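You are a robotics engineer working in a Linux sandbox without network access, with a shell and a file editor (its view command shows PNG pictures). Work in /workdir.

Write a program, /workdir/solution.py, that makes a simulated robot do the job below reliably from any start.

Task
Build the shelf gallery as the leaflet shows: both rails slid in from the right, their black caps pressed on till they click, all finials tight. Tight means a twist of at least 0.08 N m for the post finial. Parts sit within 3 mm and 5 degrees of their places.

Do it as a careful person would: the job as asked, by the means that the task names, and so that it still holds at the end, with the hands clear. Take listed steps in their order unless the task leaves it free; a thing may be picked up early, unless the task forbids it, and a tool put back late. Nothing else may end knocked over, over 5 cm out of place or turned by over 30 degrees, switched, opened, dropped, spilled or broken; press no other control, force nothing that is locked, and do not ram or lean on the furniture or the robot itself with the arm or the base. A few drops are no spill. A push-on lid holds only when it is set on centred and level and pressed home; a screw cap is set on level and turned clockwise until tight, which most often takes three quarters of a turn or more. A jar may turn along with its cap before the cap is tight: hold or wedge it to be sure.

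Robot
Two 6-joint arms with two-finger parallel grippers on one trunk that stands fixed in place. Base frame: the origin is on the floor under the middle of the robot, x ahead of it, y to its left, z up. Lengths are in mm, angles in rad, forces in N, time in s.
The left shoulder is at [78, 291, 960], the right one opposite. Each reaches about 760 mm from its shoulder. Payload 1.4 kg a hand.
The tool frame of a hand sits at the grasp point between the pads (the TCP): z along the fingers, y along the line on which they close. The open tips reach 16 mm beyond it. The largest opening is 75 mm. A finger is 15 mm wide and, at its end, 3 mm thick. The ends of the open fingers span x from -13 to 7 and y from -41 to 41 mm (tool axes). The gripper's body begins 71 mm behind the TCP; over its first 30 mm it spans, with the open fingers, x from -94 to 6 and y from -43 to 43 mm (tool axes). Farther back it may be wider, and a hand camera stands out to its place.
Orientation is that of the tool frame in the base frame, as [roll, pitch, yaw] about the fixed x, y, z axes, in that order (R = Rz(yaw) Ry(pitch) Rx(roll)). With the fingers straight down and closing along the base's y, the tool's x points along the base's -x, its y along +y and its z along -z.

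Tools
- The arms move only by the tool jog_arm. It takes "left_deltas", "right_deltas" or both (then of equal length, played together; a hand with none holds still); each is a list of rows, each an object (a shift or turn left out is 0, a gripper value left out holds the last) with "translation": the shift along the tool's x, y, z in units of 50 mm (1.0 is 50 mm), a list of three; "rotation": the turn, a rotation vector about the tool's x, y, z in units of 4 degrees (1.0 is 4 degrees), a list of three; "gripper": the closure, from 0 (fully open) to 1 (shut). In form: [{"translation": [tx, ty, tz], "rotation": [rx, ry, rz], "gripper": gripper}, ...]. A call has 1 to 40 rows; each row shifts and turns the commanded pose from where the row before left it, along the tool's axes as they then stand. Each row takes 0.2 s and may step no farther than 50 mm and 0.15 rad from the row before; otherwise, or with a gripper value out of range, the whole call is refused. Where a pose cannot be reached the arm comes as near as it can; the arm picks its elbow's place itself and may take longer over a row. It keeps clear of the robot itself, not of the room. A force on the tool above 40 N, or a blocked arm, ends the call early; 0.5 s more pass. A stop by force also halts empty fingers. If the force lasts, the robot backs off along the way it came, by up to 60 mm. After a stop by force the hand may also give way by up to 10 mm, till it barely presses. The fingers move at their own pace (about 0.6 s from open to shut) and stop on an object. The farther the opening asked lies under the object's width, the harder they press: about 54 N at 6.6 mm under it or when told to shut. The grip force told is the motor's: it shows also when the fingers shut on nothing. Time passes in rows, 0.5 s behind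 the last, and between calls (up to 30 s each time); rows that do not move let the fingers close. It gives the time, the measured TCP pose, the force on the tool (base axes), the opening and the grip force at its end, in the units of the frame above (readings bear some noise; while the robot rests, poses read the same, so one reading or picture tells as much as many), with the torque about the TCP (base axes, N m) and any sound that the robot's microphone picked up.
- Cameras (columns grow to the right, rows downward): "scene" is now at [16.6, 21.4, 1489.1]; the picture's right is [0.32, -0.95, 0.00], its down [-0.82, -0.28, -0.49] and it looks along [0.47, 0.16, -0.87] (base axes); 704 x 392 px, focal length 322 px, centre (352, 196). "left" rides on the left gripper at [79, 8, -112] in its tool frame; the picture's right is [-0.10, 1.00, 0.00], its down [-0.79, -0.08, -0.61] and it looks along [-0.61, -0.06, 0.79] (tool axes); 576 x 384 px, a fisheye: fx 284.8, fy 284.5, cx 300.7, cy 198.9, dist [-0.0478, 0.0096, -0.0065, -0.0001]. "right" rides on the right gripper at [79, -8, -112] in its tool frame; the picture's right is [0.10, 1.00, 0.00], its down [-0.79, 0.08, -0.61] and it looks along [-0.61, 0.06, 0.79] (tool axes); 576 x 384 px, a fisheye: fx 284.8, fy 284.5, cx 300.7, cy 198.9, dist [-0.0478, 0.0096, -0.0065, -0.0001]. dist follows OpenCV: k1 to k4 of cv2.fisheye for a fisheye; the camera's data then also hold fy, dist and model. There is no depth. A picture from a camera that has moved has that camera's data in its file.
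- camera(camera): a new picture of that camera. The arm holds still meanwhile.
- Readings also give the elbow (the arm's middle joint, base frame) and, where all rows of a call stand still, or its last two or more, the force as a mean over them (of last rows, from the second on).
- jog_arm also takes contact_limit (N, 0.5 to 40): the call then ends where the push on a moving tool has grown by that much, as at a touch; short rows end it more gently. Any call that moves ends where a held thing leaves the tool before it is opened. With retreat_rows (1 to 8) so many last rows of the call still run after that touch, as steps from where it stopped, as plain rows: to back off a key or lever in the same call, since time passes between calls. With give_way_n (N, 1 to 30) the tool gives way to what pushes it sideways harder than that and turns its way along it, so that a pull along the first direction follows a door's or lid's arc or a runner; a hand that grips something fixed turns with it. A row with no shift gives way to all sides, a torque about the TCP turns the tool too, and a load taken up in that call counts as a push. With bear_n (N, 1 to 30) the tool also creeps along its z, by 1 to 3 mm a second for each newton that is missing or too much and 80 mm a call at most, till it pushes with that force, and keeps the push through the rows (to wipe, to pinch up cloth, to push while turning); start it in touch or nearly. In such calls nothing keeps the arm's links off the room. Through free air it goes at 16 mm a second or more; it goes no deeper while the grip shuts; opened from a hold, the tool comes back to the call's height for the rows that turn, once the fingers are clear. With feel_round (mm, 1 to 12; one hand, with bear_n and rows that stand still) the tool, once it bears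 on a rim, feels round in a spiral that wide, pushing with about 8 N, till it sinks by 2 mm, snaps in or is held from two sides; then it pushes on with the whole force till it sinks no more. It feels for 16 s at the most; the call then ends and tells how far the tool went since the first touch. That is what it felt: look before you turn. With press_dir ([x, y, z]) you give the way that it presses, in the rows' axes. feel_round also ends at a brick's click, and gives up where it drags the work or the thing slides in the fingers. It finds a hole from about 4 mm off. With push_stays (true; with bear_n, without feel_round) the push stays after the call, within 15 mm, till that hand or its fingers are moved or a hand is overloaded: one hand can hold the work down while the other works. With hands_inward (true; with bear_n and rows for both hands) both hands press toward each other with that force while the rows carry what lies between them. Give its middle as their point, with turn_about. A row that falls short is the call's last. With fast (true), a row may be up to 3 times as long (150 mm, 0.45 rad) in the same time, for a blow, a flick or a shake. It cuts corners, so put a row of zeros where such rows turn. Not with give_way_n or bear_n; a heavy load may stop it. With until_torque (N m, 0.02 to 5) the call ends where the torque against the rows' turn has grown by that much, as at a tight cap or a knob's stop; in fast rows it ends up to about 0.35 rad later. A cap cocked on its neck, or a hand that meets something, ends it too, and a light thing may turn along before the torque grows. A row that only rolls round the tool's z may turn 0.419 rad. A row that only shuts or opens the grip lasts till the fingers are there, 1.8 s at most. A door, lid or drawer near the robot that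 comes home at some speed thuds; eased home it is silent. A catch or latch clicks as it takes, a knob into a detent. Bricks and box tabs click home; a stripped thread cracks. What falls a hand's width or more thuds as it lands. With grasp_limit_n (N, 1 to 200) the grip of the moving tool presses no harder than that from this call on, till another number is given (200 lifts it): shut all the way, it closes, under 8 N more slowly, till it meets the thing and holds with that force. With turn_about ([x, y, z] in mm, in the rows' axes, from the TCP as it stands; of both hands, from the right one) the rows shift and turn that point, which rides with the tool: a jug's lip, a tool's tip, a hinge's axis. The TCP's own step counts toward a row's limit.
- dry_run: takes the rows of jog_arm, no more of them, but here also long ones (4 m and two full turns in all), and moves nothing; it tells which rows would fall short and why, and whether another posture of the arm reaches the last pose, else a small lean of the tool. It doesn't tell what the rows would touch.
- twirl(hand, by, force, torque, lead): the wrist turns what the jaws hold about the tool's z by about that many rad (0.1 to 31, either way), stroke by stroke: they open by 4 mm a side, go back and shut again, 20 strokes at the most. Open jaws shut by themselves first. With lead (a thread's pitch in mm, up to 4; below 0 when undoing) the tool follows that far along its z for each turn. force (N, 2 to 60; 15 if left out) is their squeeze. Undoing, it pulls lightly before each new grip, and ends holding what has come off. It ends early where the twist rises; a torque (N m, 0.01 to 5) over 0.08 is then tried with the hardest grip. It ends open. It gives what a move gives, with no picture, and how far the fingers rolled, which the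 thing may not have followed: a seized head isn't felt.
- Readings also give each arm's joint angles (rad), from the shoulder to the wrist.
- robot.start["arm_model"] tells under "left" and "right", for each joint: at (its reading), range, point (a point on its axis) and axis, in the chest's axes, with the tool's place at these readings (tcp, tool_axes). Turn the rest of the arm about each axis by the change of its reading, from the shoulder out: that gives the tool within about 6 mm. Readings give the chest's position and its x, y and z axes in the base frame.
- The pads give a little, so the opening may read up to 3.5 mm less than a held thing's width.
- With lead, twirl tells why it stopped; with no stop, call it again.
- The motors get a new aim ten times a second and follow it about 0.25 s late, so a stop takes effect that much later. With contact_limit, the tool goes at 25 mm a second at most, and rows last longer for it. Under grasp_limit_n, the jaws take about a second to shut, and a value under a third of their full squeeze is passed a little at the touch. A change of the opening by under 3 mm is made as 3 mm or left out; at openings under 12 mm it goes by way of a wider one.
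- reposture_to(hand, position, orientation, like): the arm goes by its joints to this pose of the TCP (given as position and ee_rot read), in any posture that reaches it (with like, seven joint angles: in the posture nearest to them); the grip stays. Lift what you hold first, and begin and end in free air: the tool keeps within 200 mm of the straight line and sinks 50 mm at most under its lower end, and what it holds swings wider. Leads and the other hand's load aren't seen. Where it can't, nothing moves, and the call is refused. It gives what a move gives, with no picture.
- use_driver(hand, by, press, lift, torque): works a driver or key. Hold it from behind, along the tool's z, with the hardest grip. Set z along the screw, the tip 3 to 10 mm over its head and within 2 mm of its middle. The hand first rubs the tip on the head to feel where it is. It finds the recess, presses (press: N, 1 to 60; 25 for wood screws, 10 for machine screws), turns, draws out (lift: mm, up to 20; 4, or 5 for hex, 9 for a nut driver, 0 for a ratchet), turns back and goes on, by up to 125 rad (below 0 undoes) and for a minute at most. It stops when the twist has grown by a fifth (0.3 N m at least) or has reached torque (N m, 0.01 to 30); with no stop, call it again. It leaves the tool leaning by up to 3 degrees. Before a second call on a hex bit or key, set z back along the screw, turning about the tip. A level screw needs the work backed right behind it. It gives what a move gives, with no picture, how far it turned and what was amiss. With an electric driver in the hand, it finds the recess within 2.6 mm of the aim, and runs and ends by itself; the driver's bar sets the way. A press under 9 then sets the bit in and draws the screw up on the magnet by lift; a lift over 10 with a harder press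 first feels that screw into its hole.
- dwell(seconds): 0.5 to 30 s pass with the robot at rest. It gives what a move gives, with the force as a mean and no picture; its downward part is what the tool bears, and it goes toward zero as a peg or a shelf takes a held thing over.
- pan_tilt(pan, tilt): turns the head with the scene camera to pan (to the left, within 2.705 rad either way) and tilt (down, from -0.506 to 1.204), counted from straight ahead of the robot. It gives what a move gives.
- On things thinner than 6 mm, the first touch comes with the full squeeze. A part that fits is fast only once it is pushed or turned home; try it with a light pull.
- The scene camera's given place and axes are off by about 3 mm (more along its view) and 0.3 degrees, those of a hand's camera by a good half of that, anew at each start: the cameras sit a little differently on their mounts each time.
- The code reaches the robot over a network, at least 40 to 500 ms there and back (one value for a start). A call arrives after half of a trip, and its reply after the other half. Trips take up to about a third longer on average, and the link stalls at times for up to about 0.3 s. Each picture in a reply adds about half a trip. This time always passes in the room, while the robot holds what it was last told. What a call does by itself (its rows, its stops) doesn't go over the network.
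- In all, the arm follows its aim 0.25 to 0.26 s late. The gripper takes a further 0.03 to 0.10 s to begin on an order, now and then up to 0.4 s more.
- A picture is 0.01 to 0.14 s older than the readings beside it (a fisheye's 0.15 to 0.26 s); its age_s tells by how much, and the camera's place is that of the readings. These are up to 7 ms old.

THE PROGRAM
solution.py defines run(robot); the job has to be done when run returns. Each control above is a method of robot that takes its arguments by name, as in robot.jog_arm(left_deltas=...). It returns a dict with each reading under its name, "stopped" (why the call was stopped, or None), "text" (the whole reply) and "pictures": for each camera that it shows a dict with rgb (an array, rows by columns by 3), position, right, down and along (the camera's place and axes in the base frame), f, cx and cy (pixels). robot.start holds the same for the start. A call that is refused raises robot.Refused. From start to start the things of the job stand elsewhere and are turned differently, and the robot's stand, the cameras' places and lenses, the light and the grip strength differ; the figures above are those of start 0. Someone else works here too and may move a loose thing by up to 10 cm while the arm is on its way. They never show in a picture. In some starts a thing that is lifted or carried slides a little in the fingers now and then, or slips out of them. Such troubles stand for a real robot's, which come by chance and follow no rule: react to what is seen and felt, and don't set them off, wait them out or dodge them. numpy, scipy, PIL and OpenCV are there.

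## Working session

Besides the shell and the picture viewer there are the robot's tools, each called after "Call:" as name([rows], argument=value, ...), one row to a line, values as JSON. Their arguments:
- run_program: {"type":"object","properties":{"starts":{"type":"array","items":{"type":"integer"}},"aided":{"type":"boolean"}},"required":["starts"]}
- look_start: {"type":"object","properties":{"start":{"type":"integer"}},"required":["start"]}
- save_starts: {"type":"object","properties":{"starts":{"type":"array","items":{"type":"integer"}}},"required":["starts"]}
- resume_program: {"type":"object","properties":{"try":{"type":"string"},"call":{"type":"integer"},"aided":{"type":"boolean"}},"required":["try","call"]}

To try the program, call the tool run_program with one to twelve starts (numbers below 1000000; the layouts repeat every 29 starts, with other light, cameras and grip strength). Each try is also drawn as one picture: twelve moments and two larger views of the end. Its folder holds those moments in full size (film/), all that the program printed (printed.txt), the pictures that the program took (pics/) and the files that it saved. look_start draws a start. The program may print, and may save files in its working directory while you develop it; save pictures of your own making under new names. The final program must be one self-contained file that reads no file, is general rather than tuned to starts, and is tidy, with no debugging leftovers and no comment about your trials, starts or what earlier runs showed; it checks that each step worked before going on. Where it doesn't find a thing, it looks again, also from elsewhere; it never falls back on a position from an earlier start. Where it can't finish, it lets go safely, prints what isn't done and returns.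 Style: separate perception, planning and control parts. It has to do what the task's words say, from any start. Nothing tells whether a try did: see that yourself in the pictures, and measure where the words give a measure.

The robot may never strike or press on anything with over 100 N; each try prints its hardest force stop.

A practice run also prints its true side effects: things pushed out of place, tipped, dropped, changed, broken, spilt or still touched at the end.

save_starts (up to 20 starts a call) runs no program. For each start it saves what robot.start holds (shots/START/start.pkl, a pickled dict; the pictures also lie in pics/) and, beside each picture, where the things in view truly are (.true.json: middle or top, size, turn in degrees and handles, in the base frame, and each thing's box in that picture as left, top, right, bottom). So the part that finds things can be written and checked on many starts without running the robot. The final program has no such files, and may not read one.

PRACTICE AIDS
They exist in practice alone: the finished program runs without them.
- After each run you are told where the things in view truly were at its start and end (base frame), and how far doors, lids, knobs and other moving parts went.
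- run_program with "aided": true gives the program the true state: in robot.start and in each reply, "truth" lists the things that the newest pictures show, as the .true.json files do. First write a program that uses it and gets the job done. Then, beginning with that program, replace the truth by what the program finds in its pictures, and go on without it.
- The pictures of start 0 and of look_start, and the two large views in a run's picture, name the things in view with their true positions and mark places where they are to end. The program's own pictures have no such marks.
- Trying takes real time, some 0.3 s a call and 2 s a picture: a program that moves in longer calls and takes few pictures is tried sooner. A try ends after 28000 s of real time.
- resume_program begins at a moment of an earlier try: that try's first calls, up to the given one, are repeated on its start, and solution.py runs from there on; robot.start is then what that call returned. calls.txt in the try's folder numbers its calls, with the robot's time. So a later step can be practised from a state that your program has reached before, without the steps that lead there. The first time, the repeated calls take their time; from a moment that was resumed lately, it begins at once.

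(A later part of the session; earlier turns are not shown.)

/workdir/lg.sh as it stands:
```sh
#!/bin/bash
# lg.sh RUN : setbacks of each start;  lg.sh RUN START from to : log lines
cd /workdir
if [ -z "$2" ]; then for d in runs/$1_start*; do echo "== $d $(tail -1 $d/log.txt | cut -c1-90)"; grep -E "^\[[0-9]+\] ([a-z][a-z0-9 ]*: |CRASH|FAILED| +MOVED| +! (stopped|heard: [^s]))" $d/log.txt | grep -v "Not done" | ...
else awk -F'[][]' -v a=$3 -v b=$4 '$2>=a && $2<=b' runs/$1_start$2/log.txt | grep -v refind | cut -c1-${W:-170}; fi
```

```bash
cd /workdir; f() { ./lg.sh 051 $1 $2 $3 | grep -v -E "head_evidence|sight_in_seat"; echo; }; f 64 385 540; f 68 112 135; f 68 205 250; f 84 238 255
```

```text
[385]   inspect lower rail -0.6 TRUE [-0.1  0.4 -0.2] yaw -90 tilt 90 board [415.0, 82.0]
[385] DONE lower rail t=726 TRUE [-0.1  0.4 -0.2] yaw -90 tilt 90 board [415.0, 82.0]
[385]   take cap upright [193.9 404.5 750.4] left lean 42 (np.float64(15.2),)
[389]     #49 sight_lying l cap 0.42/21 [-1.4 -2.3  0.3  0.   0.   0.3] cams
[393]    grip [ 0.9 -0.2  0.1 -0.   0.1 -0.2] gap 14.6
[406]     #50 sight_held l board 0.81/376 [-0.1  0.4  0.5  0.1  0.5  0.1] cap 0.59/30 [ 1.5 -0.1  0.8  0.4 -4.2 -0.2] cams 1.6
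[406]    MOVED cap 9.3 [-1.9 -5.2 -4.6  9.3 -7.2  1.2]
[406]     # held err [ 4.  -3.9 -5.1]
[410]     #51 gauge r board 0.77/330 [ 2.9 -1.1  0.4 -0.   0.3 -0.2] cams
[413]    hold 46.43510311292694 lean 52 [-0.5  0.6 -0.7 -0.3 -0.  -0. ] 7.0
[421]    slipped on [ 5.9 -0.1 -2.8  0.2  0.3 -0.1] True backing [-1.3  1.7 -0.5 -0.4 -0.2 -0.3]
[422]    pressed 6.0 9.0 [-7.8 -0.2 -1.1] [ 2.5 -0.7 -1.2] [-9.6  0.8  1.4] [10.1 -1.5  1.7]
[423]    pressed 11.0 12.0 [-8.3  0.1 -1.3] [ 4.8 -0.6 -1.7] [-14.4   1.2   2.5] [12.8 -1.   2.2]
[424]    pressed 14.0 12.0 [-8.7  0.5 -1.2] [ 5.1 -0.7 -1.7] [-15.2  -0.2   0.5] [14.2 -0.1  1.8]
[425]    pressed 17.0 12.0 [-5.2  1.2 -1.4] [ 8.7 -0.8 -1.5] [-17.1   1.1   1.3] [13.9  0.2  2.4]
[426]    pressed 20.0 12.0 [ 1.4  0.6 -1.6] [15.7 -0.9 -1.1] [-16.2   0.6  -1.5] [14.9 -1.2  2.8]
[427]    pressed 20.1 12.0 [ 1.4  0.6 -1.6] [15.8 -1.  -1.1] [-18.   -0.5  -0.6] [15.8 -0.2  3.5]
[428]    borne 23 [11.7  1.  -1.8] [23.  -0.7 -1.3] [-21.5   1.9   0.7] [16.7 -0.9  2.8]
[439] cap of the lower rail: the cap did not snap on
[439] SETBACK in <lambda> fit_cap squeeze
[452]     #52 sight_held l board 0.84/366 [-1.4  0.   0.6  0.1  0.5  0.1] cap 0.62/27 [-0.1  0.1 -0.3  0.7  0.4  0.3] cams 1.5
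[452]    MOVED cap 8.1 [ 1.4  2.2  7.4 -4.4  1.3 -0.7]
[452]     # held err [-5.6 -1.4 -2.4]
[456]     #53 gauge r board 0.78/330 [ 2.5 -0.7  0.3  0.1  0.3 -0.1] cams
[460]    hold 46.43510311292695 lean 52 [-0.   0.9  0.4 -0.2  0.   0.3] 7.0
[468]    slipped on [ 8.5  6.5 -6.2 -0.9  1.3  0.7] False backing [-5.7  1.8  0.7 -0.2 -1.2 -0.2]
[471]    pressed 6.0 9.0 [6.1 7.8 8.2] [-3.4 -0.2 -0.8] [-5.2  0.4  1.8] [ 8.6 -1.3  2.8]
[472]    pressed 11.0 12.0 [5.5 8.5 8.4] [-1.7  0.3 -1. ] [-8.8  1.   1. ] [12.  -1.   3.7]
[473]    pressed 14.0 12.0 [5.7 8.3 8.3] [-1.7  0.3 -1. ] [-11.2  -0.7   1.7] [12.1 -1.2  2.9]
[474]    pressed 17.0 12.0 [4.8 8.6 8.4] [-1.7  0.3 -0.9] [-14.1  -0.    0.7] [12.1 -1.1  1.7]
[475]    pressed 20.0 12.0 [5.1 9.3 8.5] [-1.6  0.3 -0.9] [-17.4   0.5   0.7] [12.5 -1.6  2.1]
[476]    pressed 20.9 12.0 [5.  9.4 8.7] [-1.6  0.3 -0.9] [-21.2   1.9  -1. ] [13.1 -1.7  2.5]
[477]    borne 23 [8.5 9.2 8.6] [-0.5  0.2 -0.9] [-23.2   0.1   3.2] [12.9 -1.   2.4]
[488] cap of the lower rail: the cap did not snap on
[488] SETBACK in <lambda> fit_cap squeeze
[503]   set down cap lying [320.  -28.1 737.6]

[123]     #16 sight_held l board 0.79/430 [-0.3 -0.1  0.5  0.   0.3 -0.1] post 0.64/89 [-0.8 -0.3 -0.1  0.7 -3.3 -0.1] cams 0.9
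[123]     # held err [3.2 0.  0. ]
[125]    post in [ 7.5  2.8 19.5  0.4 -1.1 -0.3]
[127]    post [ 7.   2.8 19.6 -0.2 -1.5 -0.7]
[129] post 3: the post did not go into its socket
[129] SETBACK in <lambda> fit_post

[210]     #27 sight_held l board 0.84/740 [-0.8  0.6 -1.7  0.1  0.6  0.2] post 0.77/111 [ 0.2 -0.2 -2.1 -0.2  1.2 -0. ] cams 1.9
[210]     # held err [ 0.7 -0.4 -0.3]
[213]    post in [-1.8  0.9  6.8  0.5  0.1 -0.2]
[214]    post [-1.3  0.4  0.7 -0.2  0.3 -0.3]
[221]   inspect post 1 0.1 TRUE [-0.6  0.3  0.4] yaw 0 tilt 0 board [446.0, 73.0]
[221] DONE post 1 t=420 TRUE [-0.6  0.3  0.4] yaw 0 tilt 0 board [446.0, 73.0]
[221]   take rail racked [223.8  34.3 750.8] right lean 7 (np.float64(7.8),)
[226] lower rail: no clear way for the right arm
[226] SETBACK in <lambda> fit_rail thread_rail fetch take2 take travel
[230]   take rail racked [223.8  34.3 750.8] right lean 7 (np.float64(7.8),)
[232] lower rail: no clear way for the right arm
[232] SETBACK in <lambda> fit_rail thread_rail fetch take2 take travel

[243]     #24 sight_held l board 0.85/728 [-0.5  1.  -1.   0.1  0.4  0.1] post 0.72/109 [-0.1 -0.1 -1.5 -0.1 -0.2 -0.3] cams 1.7
[243]     # held err [0.2 0.2 0.3]
[247]    post in [-21.8 -18.4  20.4  -3.7   2.7  -1.1]
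[249]    post [ -7.6 -12.5  21.1  -3.2   1.   -0.5]
[251] post 3: the post did not go into its socket
[251] SETBACK in <lambda> fit_post
```

```bash
cd /workdir && ls && wc -l src/*
```

```text
b.sh
build.py
bx.sh
dev.py
ed.py
kin0.py
kin1.py
layouts.py
lg.sh
log.txt
mont.py
pics
rp.py
rs.py
runs
rv.py
shapefit.py
shots
solution.py
src
src_bak1
src_bak2
src_bak3
src_bak4
src_bak5
start0
stats.py
sv.py
t1.py
t10.py
t11.py
t12.py
t13.py
t14.py
t15.py
t16.py
t17.py
t18.py
t19.py
t2.py
t20.py
t21.py
t22.py
t23.py
t24.py
t25.py
t26.py
t27.py
t28.py
t29.py
t3.py
t30.py
t31.py
t32.py
t33.py
t34.py
t35.py
t36.py
t4.py
t40.py
t41.py
t42.py
t5.py
t6.py
t7.py
t8.py
t9.py
t_dry.py
t_f3.py
t_hold.py
t_mem.py
t_p84.py
t_r83.py
t_s86.py
v
wl.py
worlds.pkl
x
     1 src/ORDER
   243 src/arm.py
   182 src/bench.py
   142 src/calib.py
    36 src/cam.py
   218 src/edges.py
   307 src/fitting.py
   266 src/grasp.py
   189 src/handle.py
   103 src/job.py
   189 src/kin.py
    85 src/parts.py
   227 src/room.py
   422 src/scene.py
   144 src/solid.py
  2754 total
```

```bash
cd /workdir && cat src/fitting.py
```

```text
# ----------------------------------------------------------------------------
# Control: fitting each kind of part
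# ----------------------------------------------------------------------------
CAP_FORCES = (6, 11, 14, 17, 20, 23)
FINIAL_GRIP, FINIAL_TWIST = 35.0, 0.14
SEATED = 2.0


class Fitter(Handler):
    """A `frame` is the board's pose as one arm finds it."""

    def fit_post(self, seat):
        """The tenon's corner goes in first, is drawn into the socket's corner, and the post is then set upright."""
        frame, post = self.board.pose, self.seated(seat)
        if post is not None and seat.out(post.local) < SEATED:
            return
        arm = self.fetch(seat, lambda room: rate_grasps(room, GRASPS[POST], [frame @ seat.pose]))
        post, home = arm.held, seat.at(0, self.best_spin(arm, seat, (0, math.pi), (0, 40)))

        def tool(corner, tilt, inset, height):
            R = rot_exp(np.cross(UP, unit(corner)) * math.radians(tilt))
            return frame @ home @ pose(R, corner * (6.1 - inset) + UP * (TENON + height) - R @ corner * 5.7) @ inverse(post.local)

        corners = vec((1, 1, 0), (1, -1, 0), (-1, 1, 0), (-1, -1, 0))
        stages = [np.array([tool(c, 8, 3.5, height) for c in corners]) for height in (0, 25)]
        corner = corners[rate_tools(self.room(arm, alone=True), stages, arm.gap, 0.0).argmin()]
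        self.travel(arm, tool(corner, 8, 3.5, 25))
        arm.settle(tool(corner, 8, 3.5, 9), 1.5, 2, pace=0.25)
        frame = self.gauge(arm, apply(frame @ home, [UP * (TENON + h) for h in (2, 14, 35)]), UP, 1.4)
        inward, foot = (frame @ home)[:3, :3] @ unit(corner), apply(frame @ home, UP * TENON)
        with self.entering(arm, seat):
            arm.settle(tool(corner, 8, 3.5, 3), 1.0, 4)
            arm.press(Push(tool(corner, 8, 3.5, -1), -3 * UP, foot), Push(tool(corner, 8, 0, -3), 3 * inward - 3 * UP, foot),
                      Push(tool(corner, 0, 0.4, -8), inward - 3 * UP, foot), pause=4)
            print('   post in', d6(frame @ home, post.pose))
            if seat.out(inverse(frame) @ post.pose) > TENON - 3:
                arm.feel(Push(tool(corner, 0, 0.4, -3), -3 * UP, foot), 5.0)
            arm.press(*[Push(tool(corner, 0, 0.4, -TENON), -force * UP, foot) for force in (8, 2)], pause=2)
            print('   post', d6(frame @ home, post.pose))
            if seat.out(inverse(frame) @ post.pose) > 8:
                raise Setback("the post did not go into its socket")
        self.let_go(arm, POST_WIDTH + FINGER_ROOM, 0.0)
        if self.inspect(arm, post) > SEATED:
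            raise Setback("the post stands proud of its socket")

    def fit_rail(self, seat):
        """A hand threads the rail through the first posts, lets go, and pushes it home by its head."""
        arm = None if self.seated(seat) else self.thread_rail(seat)
        for _ in range(4):
            arm = self.push_home(seat, SEATED, arm)
            if arm is None:
                return
        raise Setback("the rail does not go home")

    def push_home(self, seat, tolerance, observer=None):
        """Pushes on a rail's head if it is seen to stand out by more than the tolerance; returns the arm that did."""
        rail = self.seated(seat)
        nearest = min(self.arms.values(), key=lambda arm: np.linalg.norm(rail.pose[:3, 3] - ARM_BASE[arm.side]))
        out = self.inspect(observer or nearest, rail)
        if out < tolerance:
            return None
        stages = [left for left in (150, 75) if left < out - 20] + [0]
        arm, pushes = self.poise(rail, [out] + stages)
        for start, end, left in zip(pushes, pushes[1:], stages):
            self.slide(arm, start.tool, end.tool)
            self.place(rail, left)
        arm.press(pushes[-1].times(4))
        arm.relax()
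        arm.move(shifted(arm.pose, -12 * pushes[-1].wrench[:3]), 0.3)
        arm.move(plan_standoff(self.room(arm), arm.pose, arm.gap), 0.3)
        return arm

    def thread_rail(self, seat):
        """Two posts bear the rail when it is let go; beyond them it finds the holes better by itself."""
        frame, before_post = self.board.pose, RAIL_LENGTH - RAIL_HEAD
        stages = (before_post + 10, before_post - 151)
        arm = self.fetch(seat, lambda room: rate_grasps(room, GRASPS[RAIL], [frame @ seat.at(out) for out in stages]))
        rail, spin = arm.held, self.best_spin(arm, seat, np.radians(ALL_ROUND), stages)

        def tool(out):
            return frame @ seat.at(out, spin) @ inverse(rail.local)

        self.travel(arm, tool(before_post + 30))
        arm.settle(tool(before_post + 14), 1.5, 2, pace=0.25)
        frame = self.gauge(arm, apply(frame @ seat.pose, [UP * (RAIL_HEAD - d) for d in (2, 14, 40)]), frame[:3, 0])
        self.make_way(arm, [tool(out) for out in np.linspace(*stages, 6)])
        with self.entering(arm, seat):
            arm.settle(tool(before_post + 4), 1.0, 4)
            self.slide(arm, tool(before_post + 4), tool(stages[1]))
            holes = apply(frame @ seat.pose, [UP * (RAIL_HEAD + d) for d in (-20, 8, 88)])
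            frame = self.gauge(arm, holes, frame[:3, 0], 2.5)
            print('   threaded', apply(inverse(rail.pose) @ frame @ seat.pose, [UP * (RAIL_HEAD + d) for d in (8, 88)]))
            if np.abs(apply(inverse(rail.pose) @ frame @ seat.pose, [UP * (RAIL_HEAD + d) for d in (8, 88)])[:, :2]).max() > 7:
                raise Astray("the rail missed a post's hole")
        self.let_go(arm, 26.0, seat.out(inverse(frame) @ rail.pose))
        return arm

    def slide(self, arm, start, end):
        """Pushes a rail along in steps too short to move the board; where it sticks, eases off and feels round."""
        way = unit((end - start)[:3, 3])
        for share in np.linspace(0, 1, int(pose_gap(start, end)[0] / 12) + 2)[1:]:
            T = blend(start, end, share)
            for radius in (2.0, 4.0, 6.0, None):
                arm.press(Push(T, 0.4 * way), pace=0.25)
                lag = (T - arm.pose)[:3, 3] @ way
                if lag < 7:
                    break
                print('   slide', d6(T, arm.pose), 'lag %.1f' % lag, arm.force, share)
                if radius is None:
                    raise Astray("the rail does not slide")
                arm.move(shifted(T, -(lag + 8) * way), 0.25)
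                arm.feel(Push(shifted(T, -lag * way), 0.7 * way), radius)
            arm.trim(shifted(T, -lag * way))

    def poise(self, rail, outs):
        """Brings the shut fingers of the handier arm behind a rail's head.

        Returns that arm, and pushes of 1 N on the head with the rail so far out."""
        way = self.board.pose[:3, :3] @ -rail.seat.way
        heads = [(self.board.pose @ rail.seat.at(out))[:3, 3] - UP * out / 80 for out in [outs[0] + 12] + outs]
        plans = [(*plan_prod(self.room(arm, [rail], alone=True), heads, way, 6.0), arm) for arm in self.arms.values()]
        cost, tools, arm = min(plans, key=lambda plan: plan[0])
        if not np.isfinite(cost):
            raise Setback("no way to push on the rail's head")
        self.make_way(arm, tools)
        self.travel(arm, plan_standoff(self.room(arm, alone=True), tools[0], 0.0), 0.0)
        believed = self.board.pose
        local = self.gauge(arm, np.array(heads[1:2])) @ inverse(believed)
        arm.settle(local @ tools[0], 1.0, 4, pace=0.25)
        return arm, [Push(local @ T, way, apply(local, head)) for T, head in zip(tools[1:], heads[1:])]

    @contextlib.contextmanager
    def holding(self, arm, rail):
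        """While the arm grips a seated rail. Yields a push of 1 N that keeps it home and bears down on it a little."""
        way, gap = self.board.pose[:3, :3] @ -rail.seat.way, RAIL_WIDTH + FINGER_ROOM
        T = plan_hold(self.room(arm, [rail]), rail, CAP_FORCES[2] * way)
        if T is None:
            raise Setback("no way to hold the rail")
        grasp = inverse(rail.pose) @ T
        self.travel(arm, plan_standoff(self.room(arm, alone=True), T, gap), gap)
        found = self.gauge(arm, apply(rail.pose, [UP * grasp[2, 3]])) @ rail.local
        arm.settle(found @ grasp, 1.0, 4, pace=0.25)
        try:
            arm.grip()
            print('   hold', grasp[2, 3], 'lean %.0f' % math.degrees(math.acos(-T[2, 2])), d6(found @ grasp, arm.pose), arm.gap)
            if abs(arm.gap - RAIL_WIDTH) > 2.5:
                raise Setback("the fingers missed the rail")
            yield Push(found @ grasp, way - 0.1 * UP, apply(found, UP * grasp[2, 3]))
        finally:
            self.let_go(arm, gap)

    def fit_cap(self, seat):
        """One hand slips the cap over the rail's tip and presses till it snaps, while the other holds the rail."""
        frame, rail = self.board.pose, self.seated(RAIL_SEATS[CAP_SEATS.index(seat)])
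        way, stages = frame[:3, :3] @ seat.way, (0, CAP_DEPTH + 20)
        arm = self.fetch(seat, lambda room: rate_pressing(room, GRASPS[CAP], [frame @ seat.at(out) for out in stages],
                                                          -CAP_FORCES[2] * way), ["left" if way[1] > 0 else "right"])
        cap, spin = arm.held, self.best_spin(arm, seat, np.radians(ALL_ROUND), stages, -CAP_FORCES[2] * way)

        def tool(out):
            return frame @ seat.at(out, spin) @ inverse(cap.local)

        def over_tip():
            return seat.out(inverse(frame) @ cap.pose) < CAP_DEPTH - 5

        self.travel(arm, tool(CAP_DEPTH + 20))
        arm.settle(tool(CAP_DEPTH + 9), 1.5, 2, pace=0.25)
        frame = self.gauge(arm, apply(frame @ seat.pose, np.vstack([ring(3, CAP_DEPTH + d, 3) for d in (1, 8)])), way)
        with self.holding(arm.partner, rail) as backing:
            arm.partner.press(backing.times(3))
            with self.entering(arm, seat):
                arm.settle(tool(CAP_DEPTH + 3), 0.6, 6)
                arm.press(Push(tool(6), -0.3 * way), pace=0.1)
                print('   slipped on', d6(tool(0), arm.pose), over_tip(), 'backing', d6(backing.tool, arm.partner.pose))
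                if not over_tip():
                    arm.feel(Push(tool(CAP_DEPTH - 3), -way), 5.0)
                    arm.press(Push(tool(3), -way))
                if not over_tip():
                    raise Setback("the cap does not go over the rail's tip")
                self.squeeze(arm, Push(tool(0), -way, apply(frame @ seat.pose, UP * CAP_DEPTH)), backing)
            self.fast.add(seat)
            self.let_go(arm, 30.0, 0.0)

    def squeeze(self, arm, pressing, backing):
        """Presses ever harder, against the other hand, till a snap is heard."""
        backer, snaps, trouble = arm.partner, arm.snaps, "the cap did not snap on"
        try:
            for wanted in CAP_FORCES:
                force, counter = min(wanted, arm.strongest(pressing)), min(wanted + 3, backer.strongest(backing))
                arm.press_against(pressing.times(force), backing.times(counter))
                print('   pressed %.1f %.1f' % (force, counter), (arm.pose - pressing.tool)[:3, 3] @ self.board.pose[:3, :3], (backer.pose - backing.tool)[:3, 3] @ self.board.pose[:3, :3], arm.force @ self.board.pose[:3, :3], backer.force @ self.board.pose[:3, :3])
                if force < wanted and arm.snaps == snaps:
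                    arm.bear(pressing.wrench[:3], wanted)
                    print('   borne', wanted, (arm.pose - pressing.tool)[:3, 3] @ self.board.pose[:3, :3], (backer.pose - backing.tool)[:3, 3] @ self.board.pose[:3, :3], arm.force @ self.board.pose[:3, :3], backer.force @ self.board.pose[:3, :3])
                if arm.snaps > snaps or pose_gap(backer.pose, backing.tool)[0] > 20:
                    break
            for share in (0.6, 0.3, 0):
                arm.press_against(pressing.times(share * force), backing.times(share * (counter - 3) + 3))
        except Setback as setback:
            trouble = str(setback)
        if arm.snaps == snaps:
            raise Setback(trouble)

    def fit_finial(self, seat):
        """The finial is set on its stud, screwed down in strokes, and tried again once it is seen to be down."""
        if self.seated(seat) is None:
            self.set_on_stud(seat)
        finial, post = self.seated(seat), self.seated(POST_SEATS[FINIAL_SEATS.index(seat)])
        rooms = {side: self.room(arm, [finial, post], alone=True) for side, arm in self.arms.items()}
        side, stroke = plan_stroke(rooms, self.board.pose @ seat.pose)
        if side is None:
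            raise Setback("no way to turn the finial")
        arm = self.arms[side]
        print('   stroke', side, 8 * len(stroke) - 8, 'lean %.0f' % math.degrees(math.acos(-stroke[0][2, 2])))
        self.screw(arm, finial, stroke)
        if self.inspect(arm, finial) > SEATED:
            raise Setback("the finial is not down on its post")

    def set_on_stud(self, seat):
        """The finial first touches the stud's top off centre: it is over the stud once it comes to rest lower than that."""
        frame, stages, top = self.board.pose, (THREAD_LENGTH, 35), STUD_TOP - POST_TOP
        arm = self.fetch(seat, lambda room: rate_grasps(room, GRASPS[FINIAL], [frame @ seat.at(THREAD_LENGTH)]))
        finial, spin = arm.held, self.best_spin(arm, seat, np.radians(ALL_ROUND), stages)

        def tool(out, aside=0.0):
            T = frame @ seat.at(out, spin) @ inverse(finial.local)
            return shifted(T, aside * unit(np.cross(UP, T[:3, :3] @ arm.model.mount[:3, 3])))

        def bearing(aside=0.0):
            return Push(tool(THREAD_LENGTH - 1.5, aside), -1.5 * UP, apply(frame @ seat.pose, 8 * UP))

        def lower(aside=0.0):
            arm.move(shifted(arm.pose, UP * max((tool(14) - arm.pose)[2, 3], 0)), 0.25)
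            arm.settle(tool(12.5, aside), 0.7, 5)
            arm.press(bearing(aside), pace=0.15, pause=3)

        self.travel(arm, tool(35))
        arm.settle(tool(16), 1.5, 2, pace=0.25)
        points = apply(frame @ seat.pose, np.vstack([ring(5, h, 3) for h in (7, 14)]))
        frame = self.gauge(arm, points, UP)
        with self.entering(arm, seat):
            lower(5.0)
            on_top, too_high = arm.pose[2, 3], seat.out(inverse(frame) @ finial.pose) - top
            print('   on top', too_high)
            self.mend_depth(arm, too_high)
            for attempt in range(4):
                lower()
                if on_top - arm.pose[2, 3] < 1.3 and attempt:
                    arm.feel(bearing(), 2.5 + 1.5 * attempt)
                sunk, on_top = on_top - arm.pose[2, 3], max(on_top, arm.pose[2, 3])
                frame = self.gauge(arm, points, UP)
                off = (inverse(frame @ seat.pose) @ finial.pose)[:3, 3]
                print('   set on', off, 'sunk %.1f' % sunk)
                if 1.3 < sunk < 5.5 and np.hypot(*off[:2]) < 4.5:
                    break
            else:
                raise Setback("the finial does not go over its stud")
        self.let_go(arm, FINIAL_WIDTH + FINGER_ROOM, THREAD_LENGTH)

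    @staticmethod
    def mend_depth(arm, too_high):
        """A touch has shown the held part lower than believed. Much of that is put down to its distance from the camera."""
        sight = unit(arm.held.middle - (arm.pose @ arm.model.mount)[:3, 3])
        arm.held.pose = shifted(arm.held.pose, sight * (too_high - np.clip(too_high, -1.5, 1.5)) / max(-sight[2], 0.6))

    def screw(self, arm, finial, stroke):
        """Turns a finial down its thread, and on till two strokes in a row end at once at the twist that counts as tight.

        The grip is so light that the fingers slip before the thread comes to harm."""
        seat, gap = finial.seat, FINIAL_WIDTH + FINGER_ROOM
        tools = self.board.pose @ seat.pose @ stroke
        self.make_way(arm, tools)
        self.travel(arm, plan_standoff(self.room(arm, alone=True), tools[0], gap), gap)
        centre = self.gauge(arm, apply(self.board.pose @ seat.pose, [10 * UP])) @ seat.pose
        tools, axis = centre @ stroke, apply(centre, 10 * UP)
        tools = tools[joint_margin(arm.model.rough_joints(tools)) > 0.01]
        if len(tools) < 2:
            raise Setback("no way to turn the finial")
        step = pose_gap(tools[0], tools[1])[1] / (2 * math.pi)
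        turns, needed, stops = 0.0, max(seat.out(finial.local), 0) / THREAD_PITCH + 0.1, 0
        while stops < 2:
            if turns > needed + 4:
                raise Astray("the finial does not get tight")
            off = arm.settle(tools[0], 1.0, 4, pace=0.25)
            if off > 6:
                raise Astray("the fingers are held off the finial")
            before = d6(tools[0], arm.pose)[:3]
            arm.grip(FINIAL_GRIP if turns < needed + 2 else 200.0)
            if abs(arm.gap - FINIAL_WIDTH) > 3.5:
                raise Astray("the fingers missed the finial")
            after = d6(tools[0], arm.pose)[:3]
            pushes = [Push(T, -1.5 * UP * (turns < 1), axis) for T in tools[1:]]
            if turns < needed - step:
                stopped = arm.turn(pushes[:math.ceil((needed - turns) / step)])
            else:
                stopped = arm.turn(pushes, until_torque=FINIAL_TWIST)
            reached = np.argmin([pose_gap(T, arm.pose)[1] for T in tools])
            turns, stops = turns + max(reached, 1) * step, (stops + 1) * (stopped and reached <= 4)
            if turns > needed - step or turns < 0.5 or off > 3: print('   turned %.2f' % turns, stopped, before, after, d6(tools[reached], arm.pose)[:3], arm.gap, arm.reply[arm.side + '_torque'])
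            self.place(finial, max(needed - turns, 0) * THREAD_PITCH)
            arm.relax()
            arm.open(gap)
            if stops < 2:
                arm.glide([arm.aim_for(arm.joints_for(T)) for T in tools[reached::-1]])
        arm.move(plan_standoff(self.room(arm), arm.pose, gap), 0.25)
```

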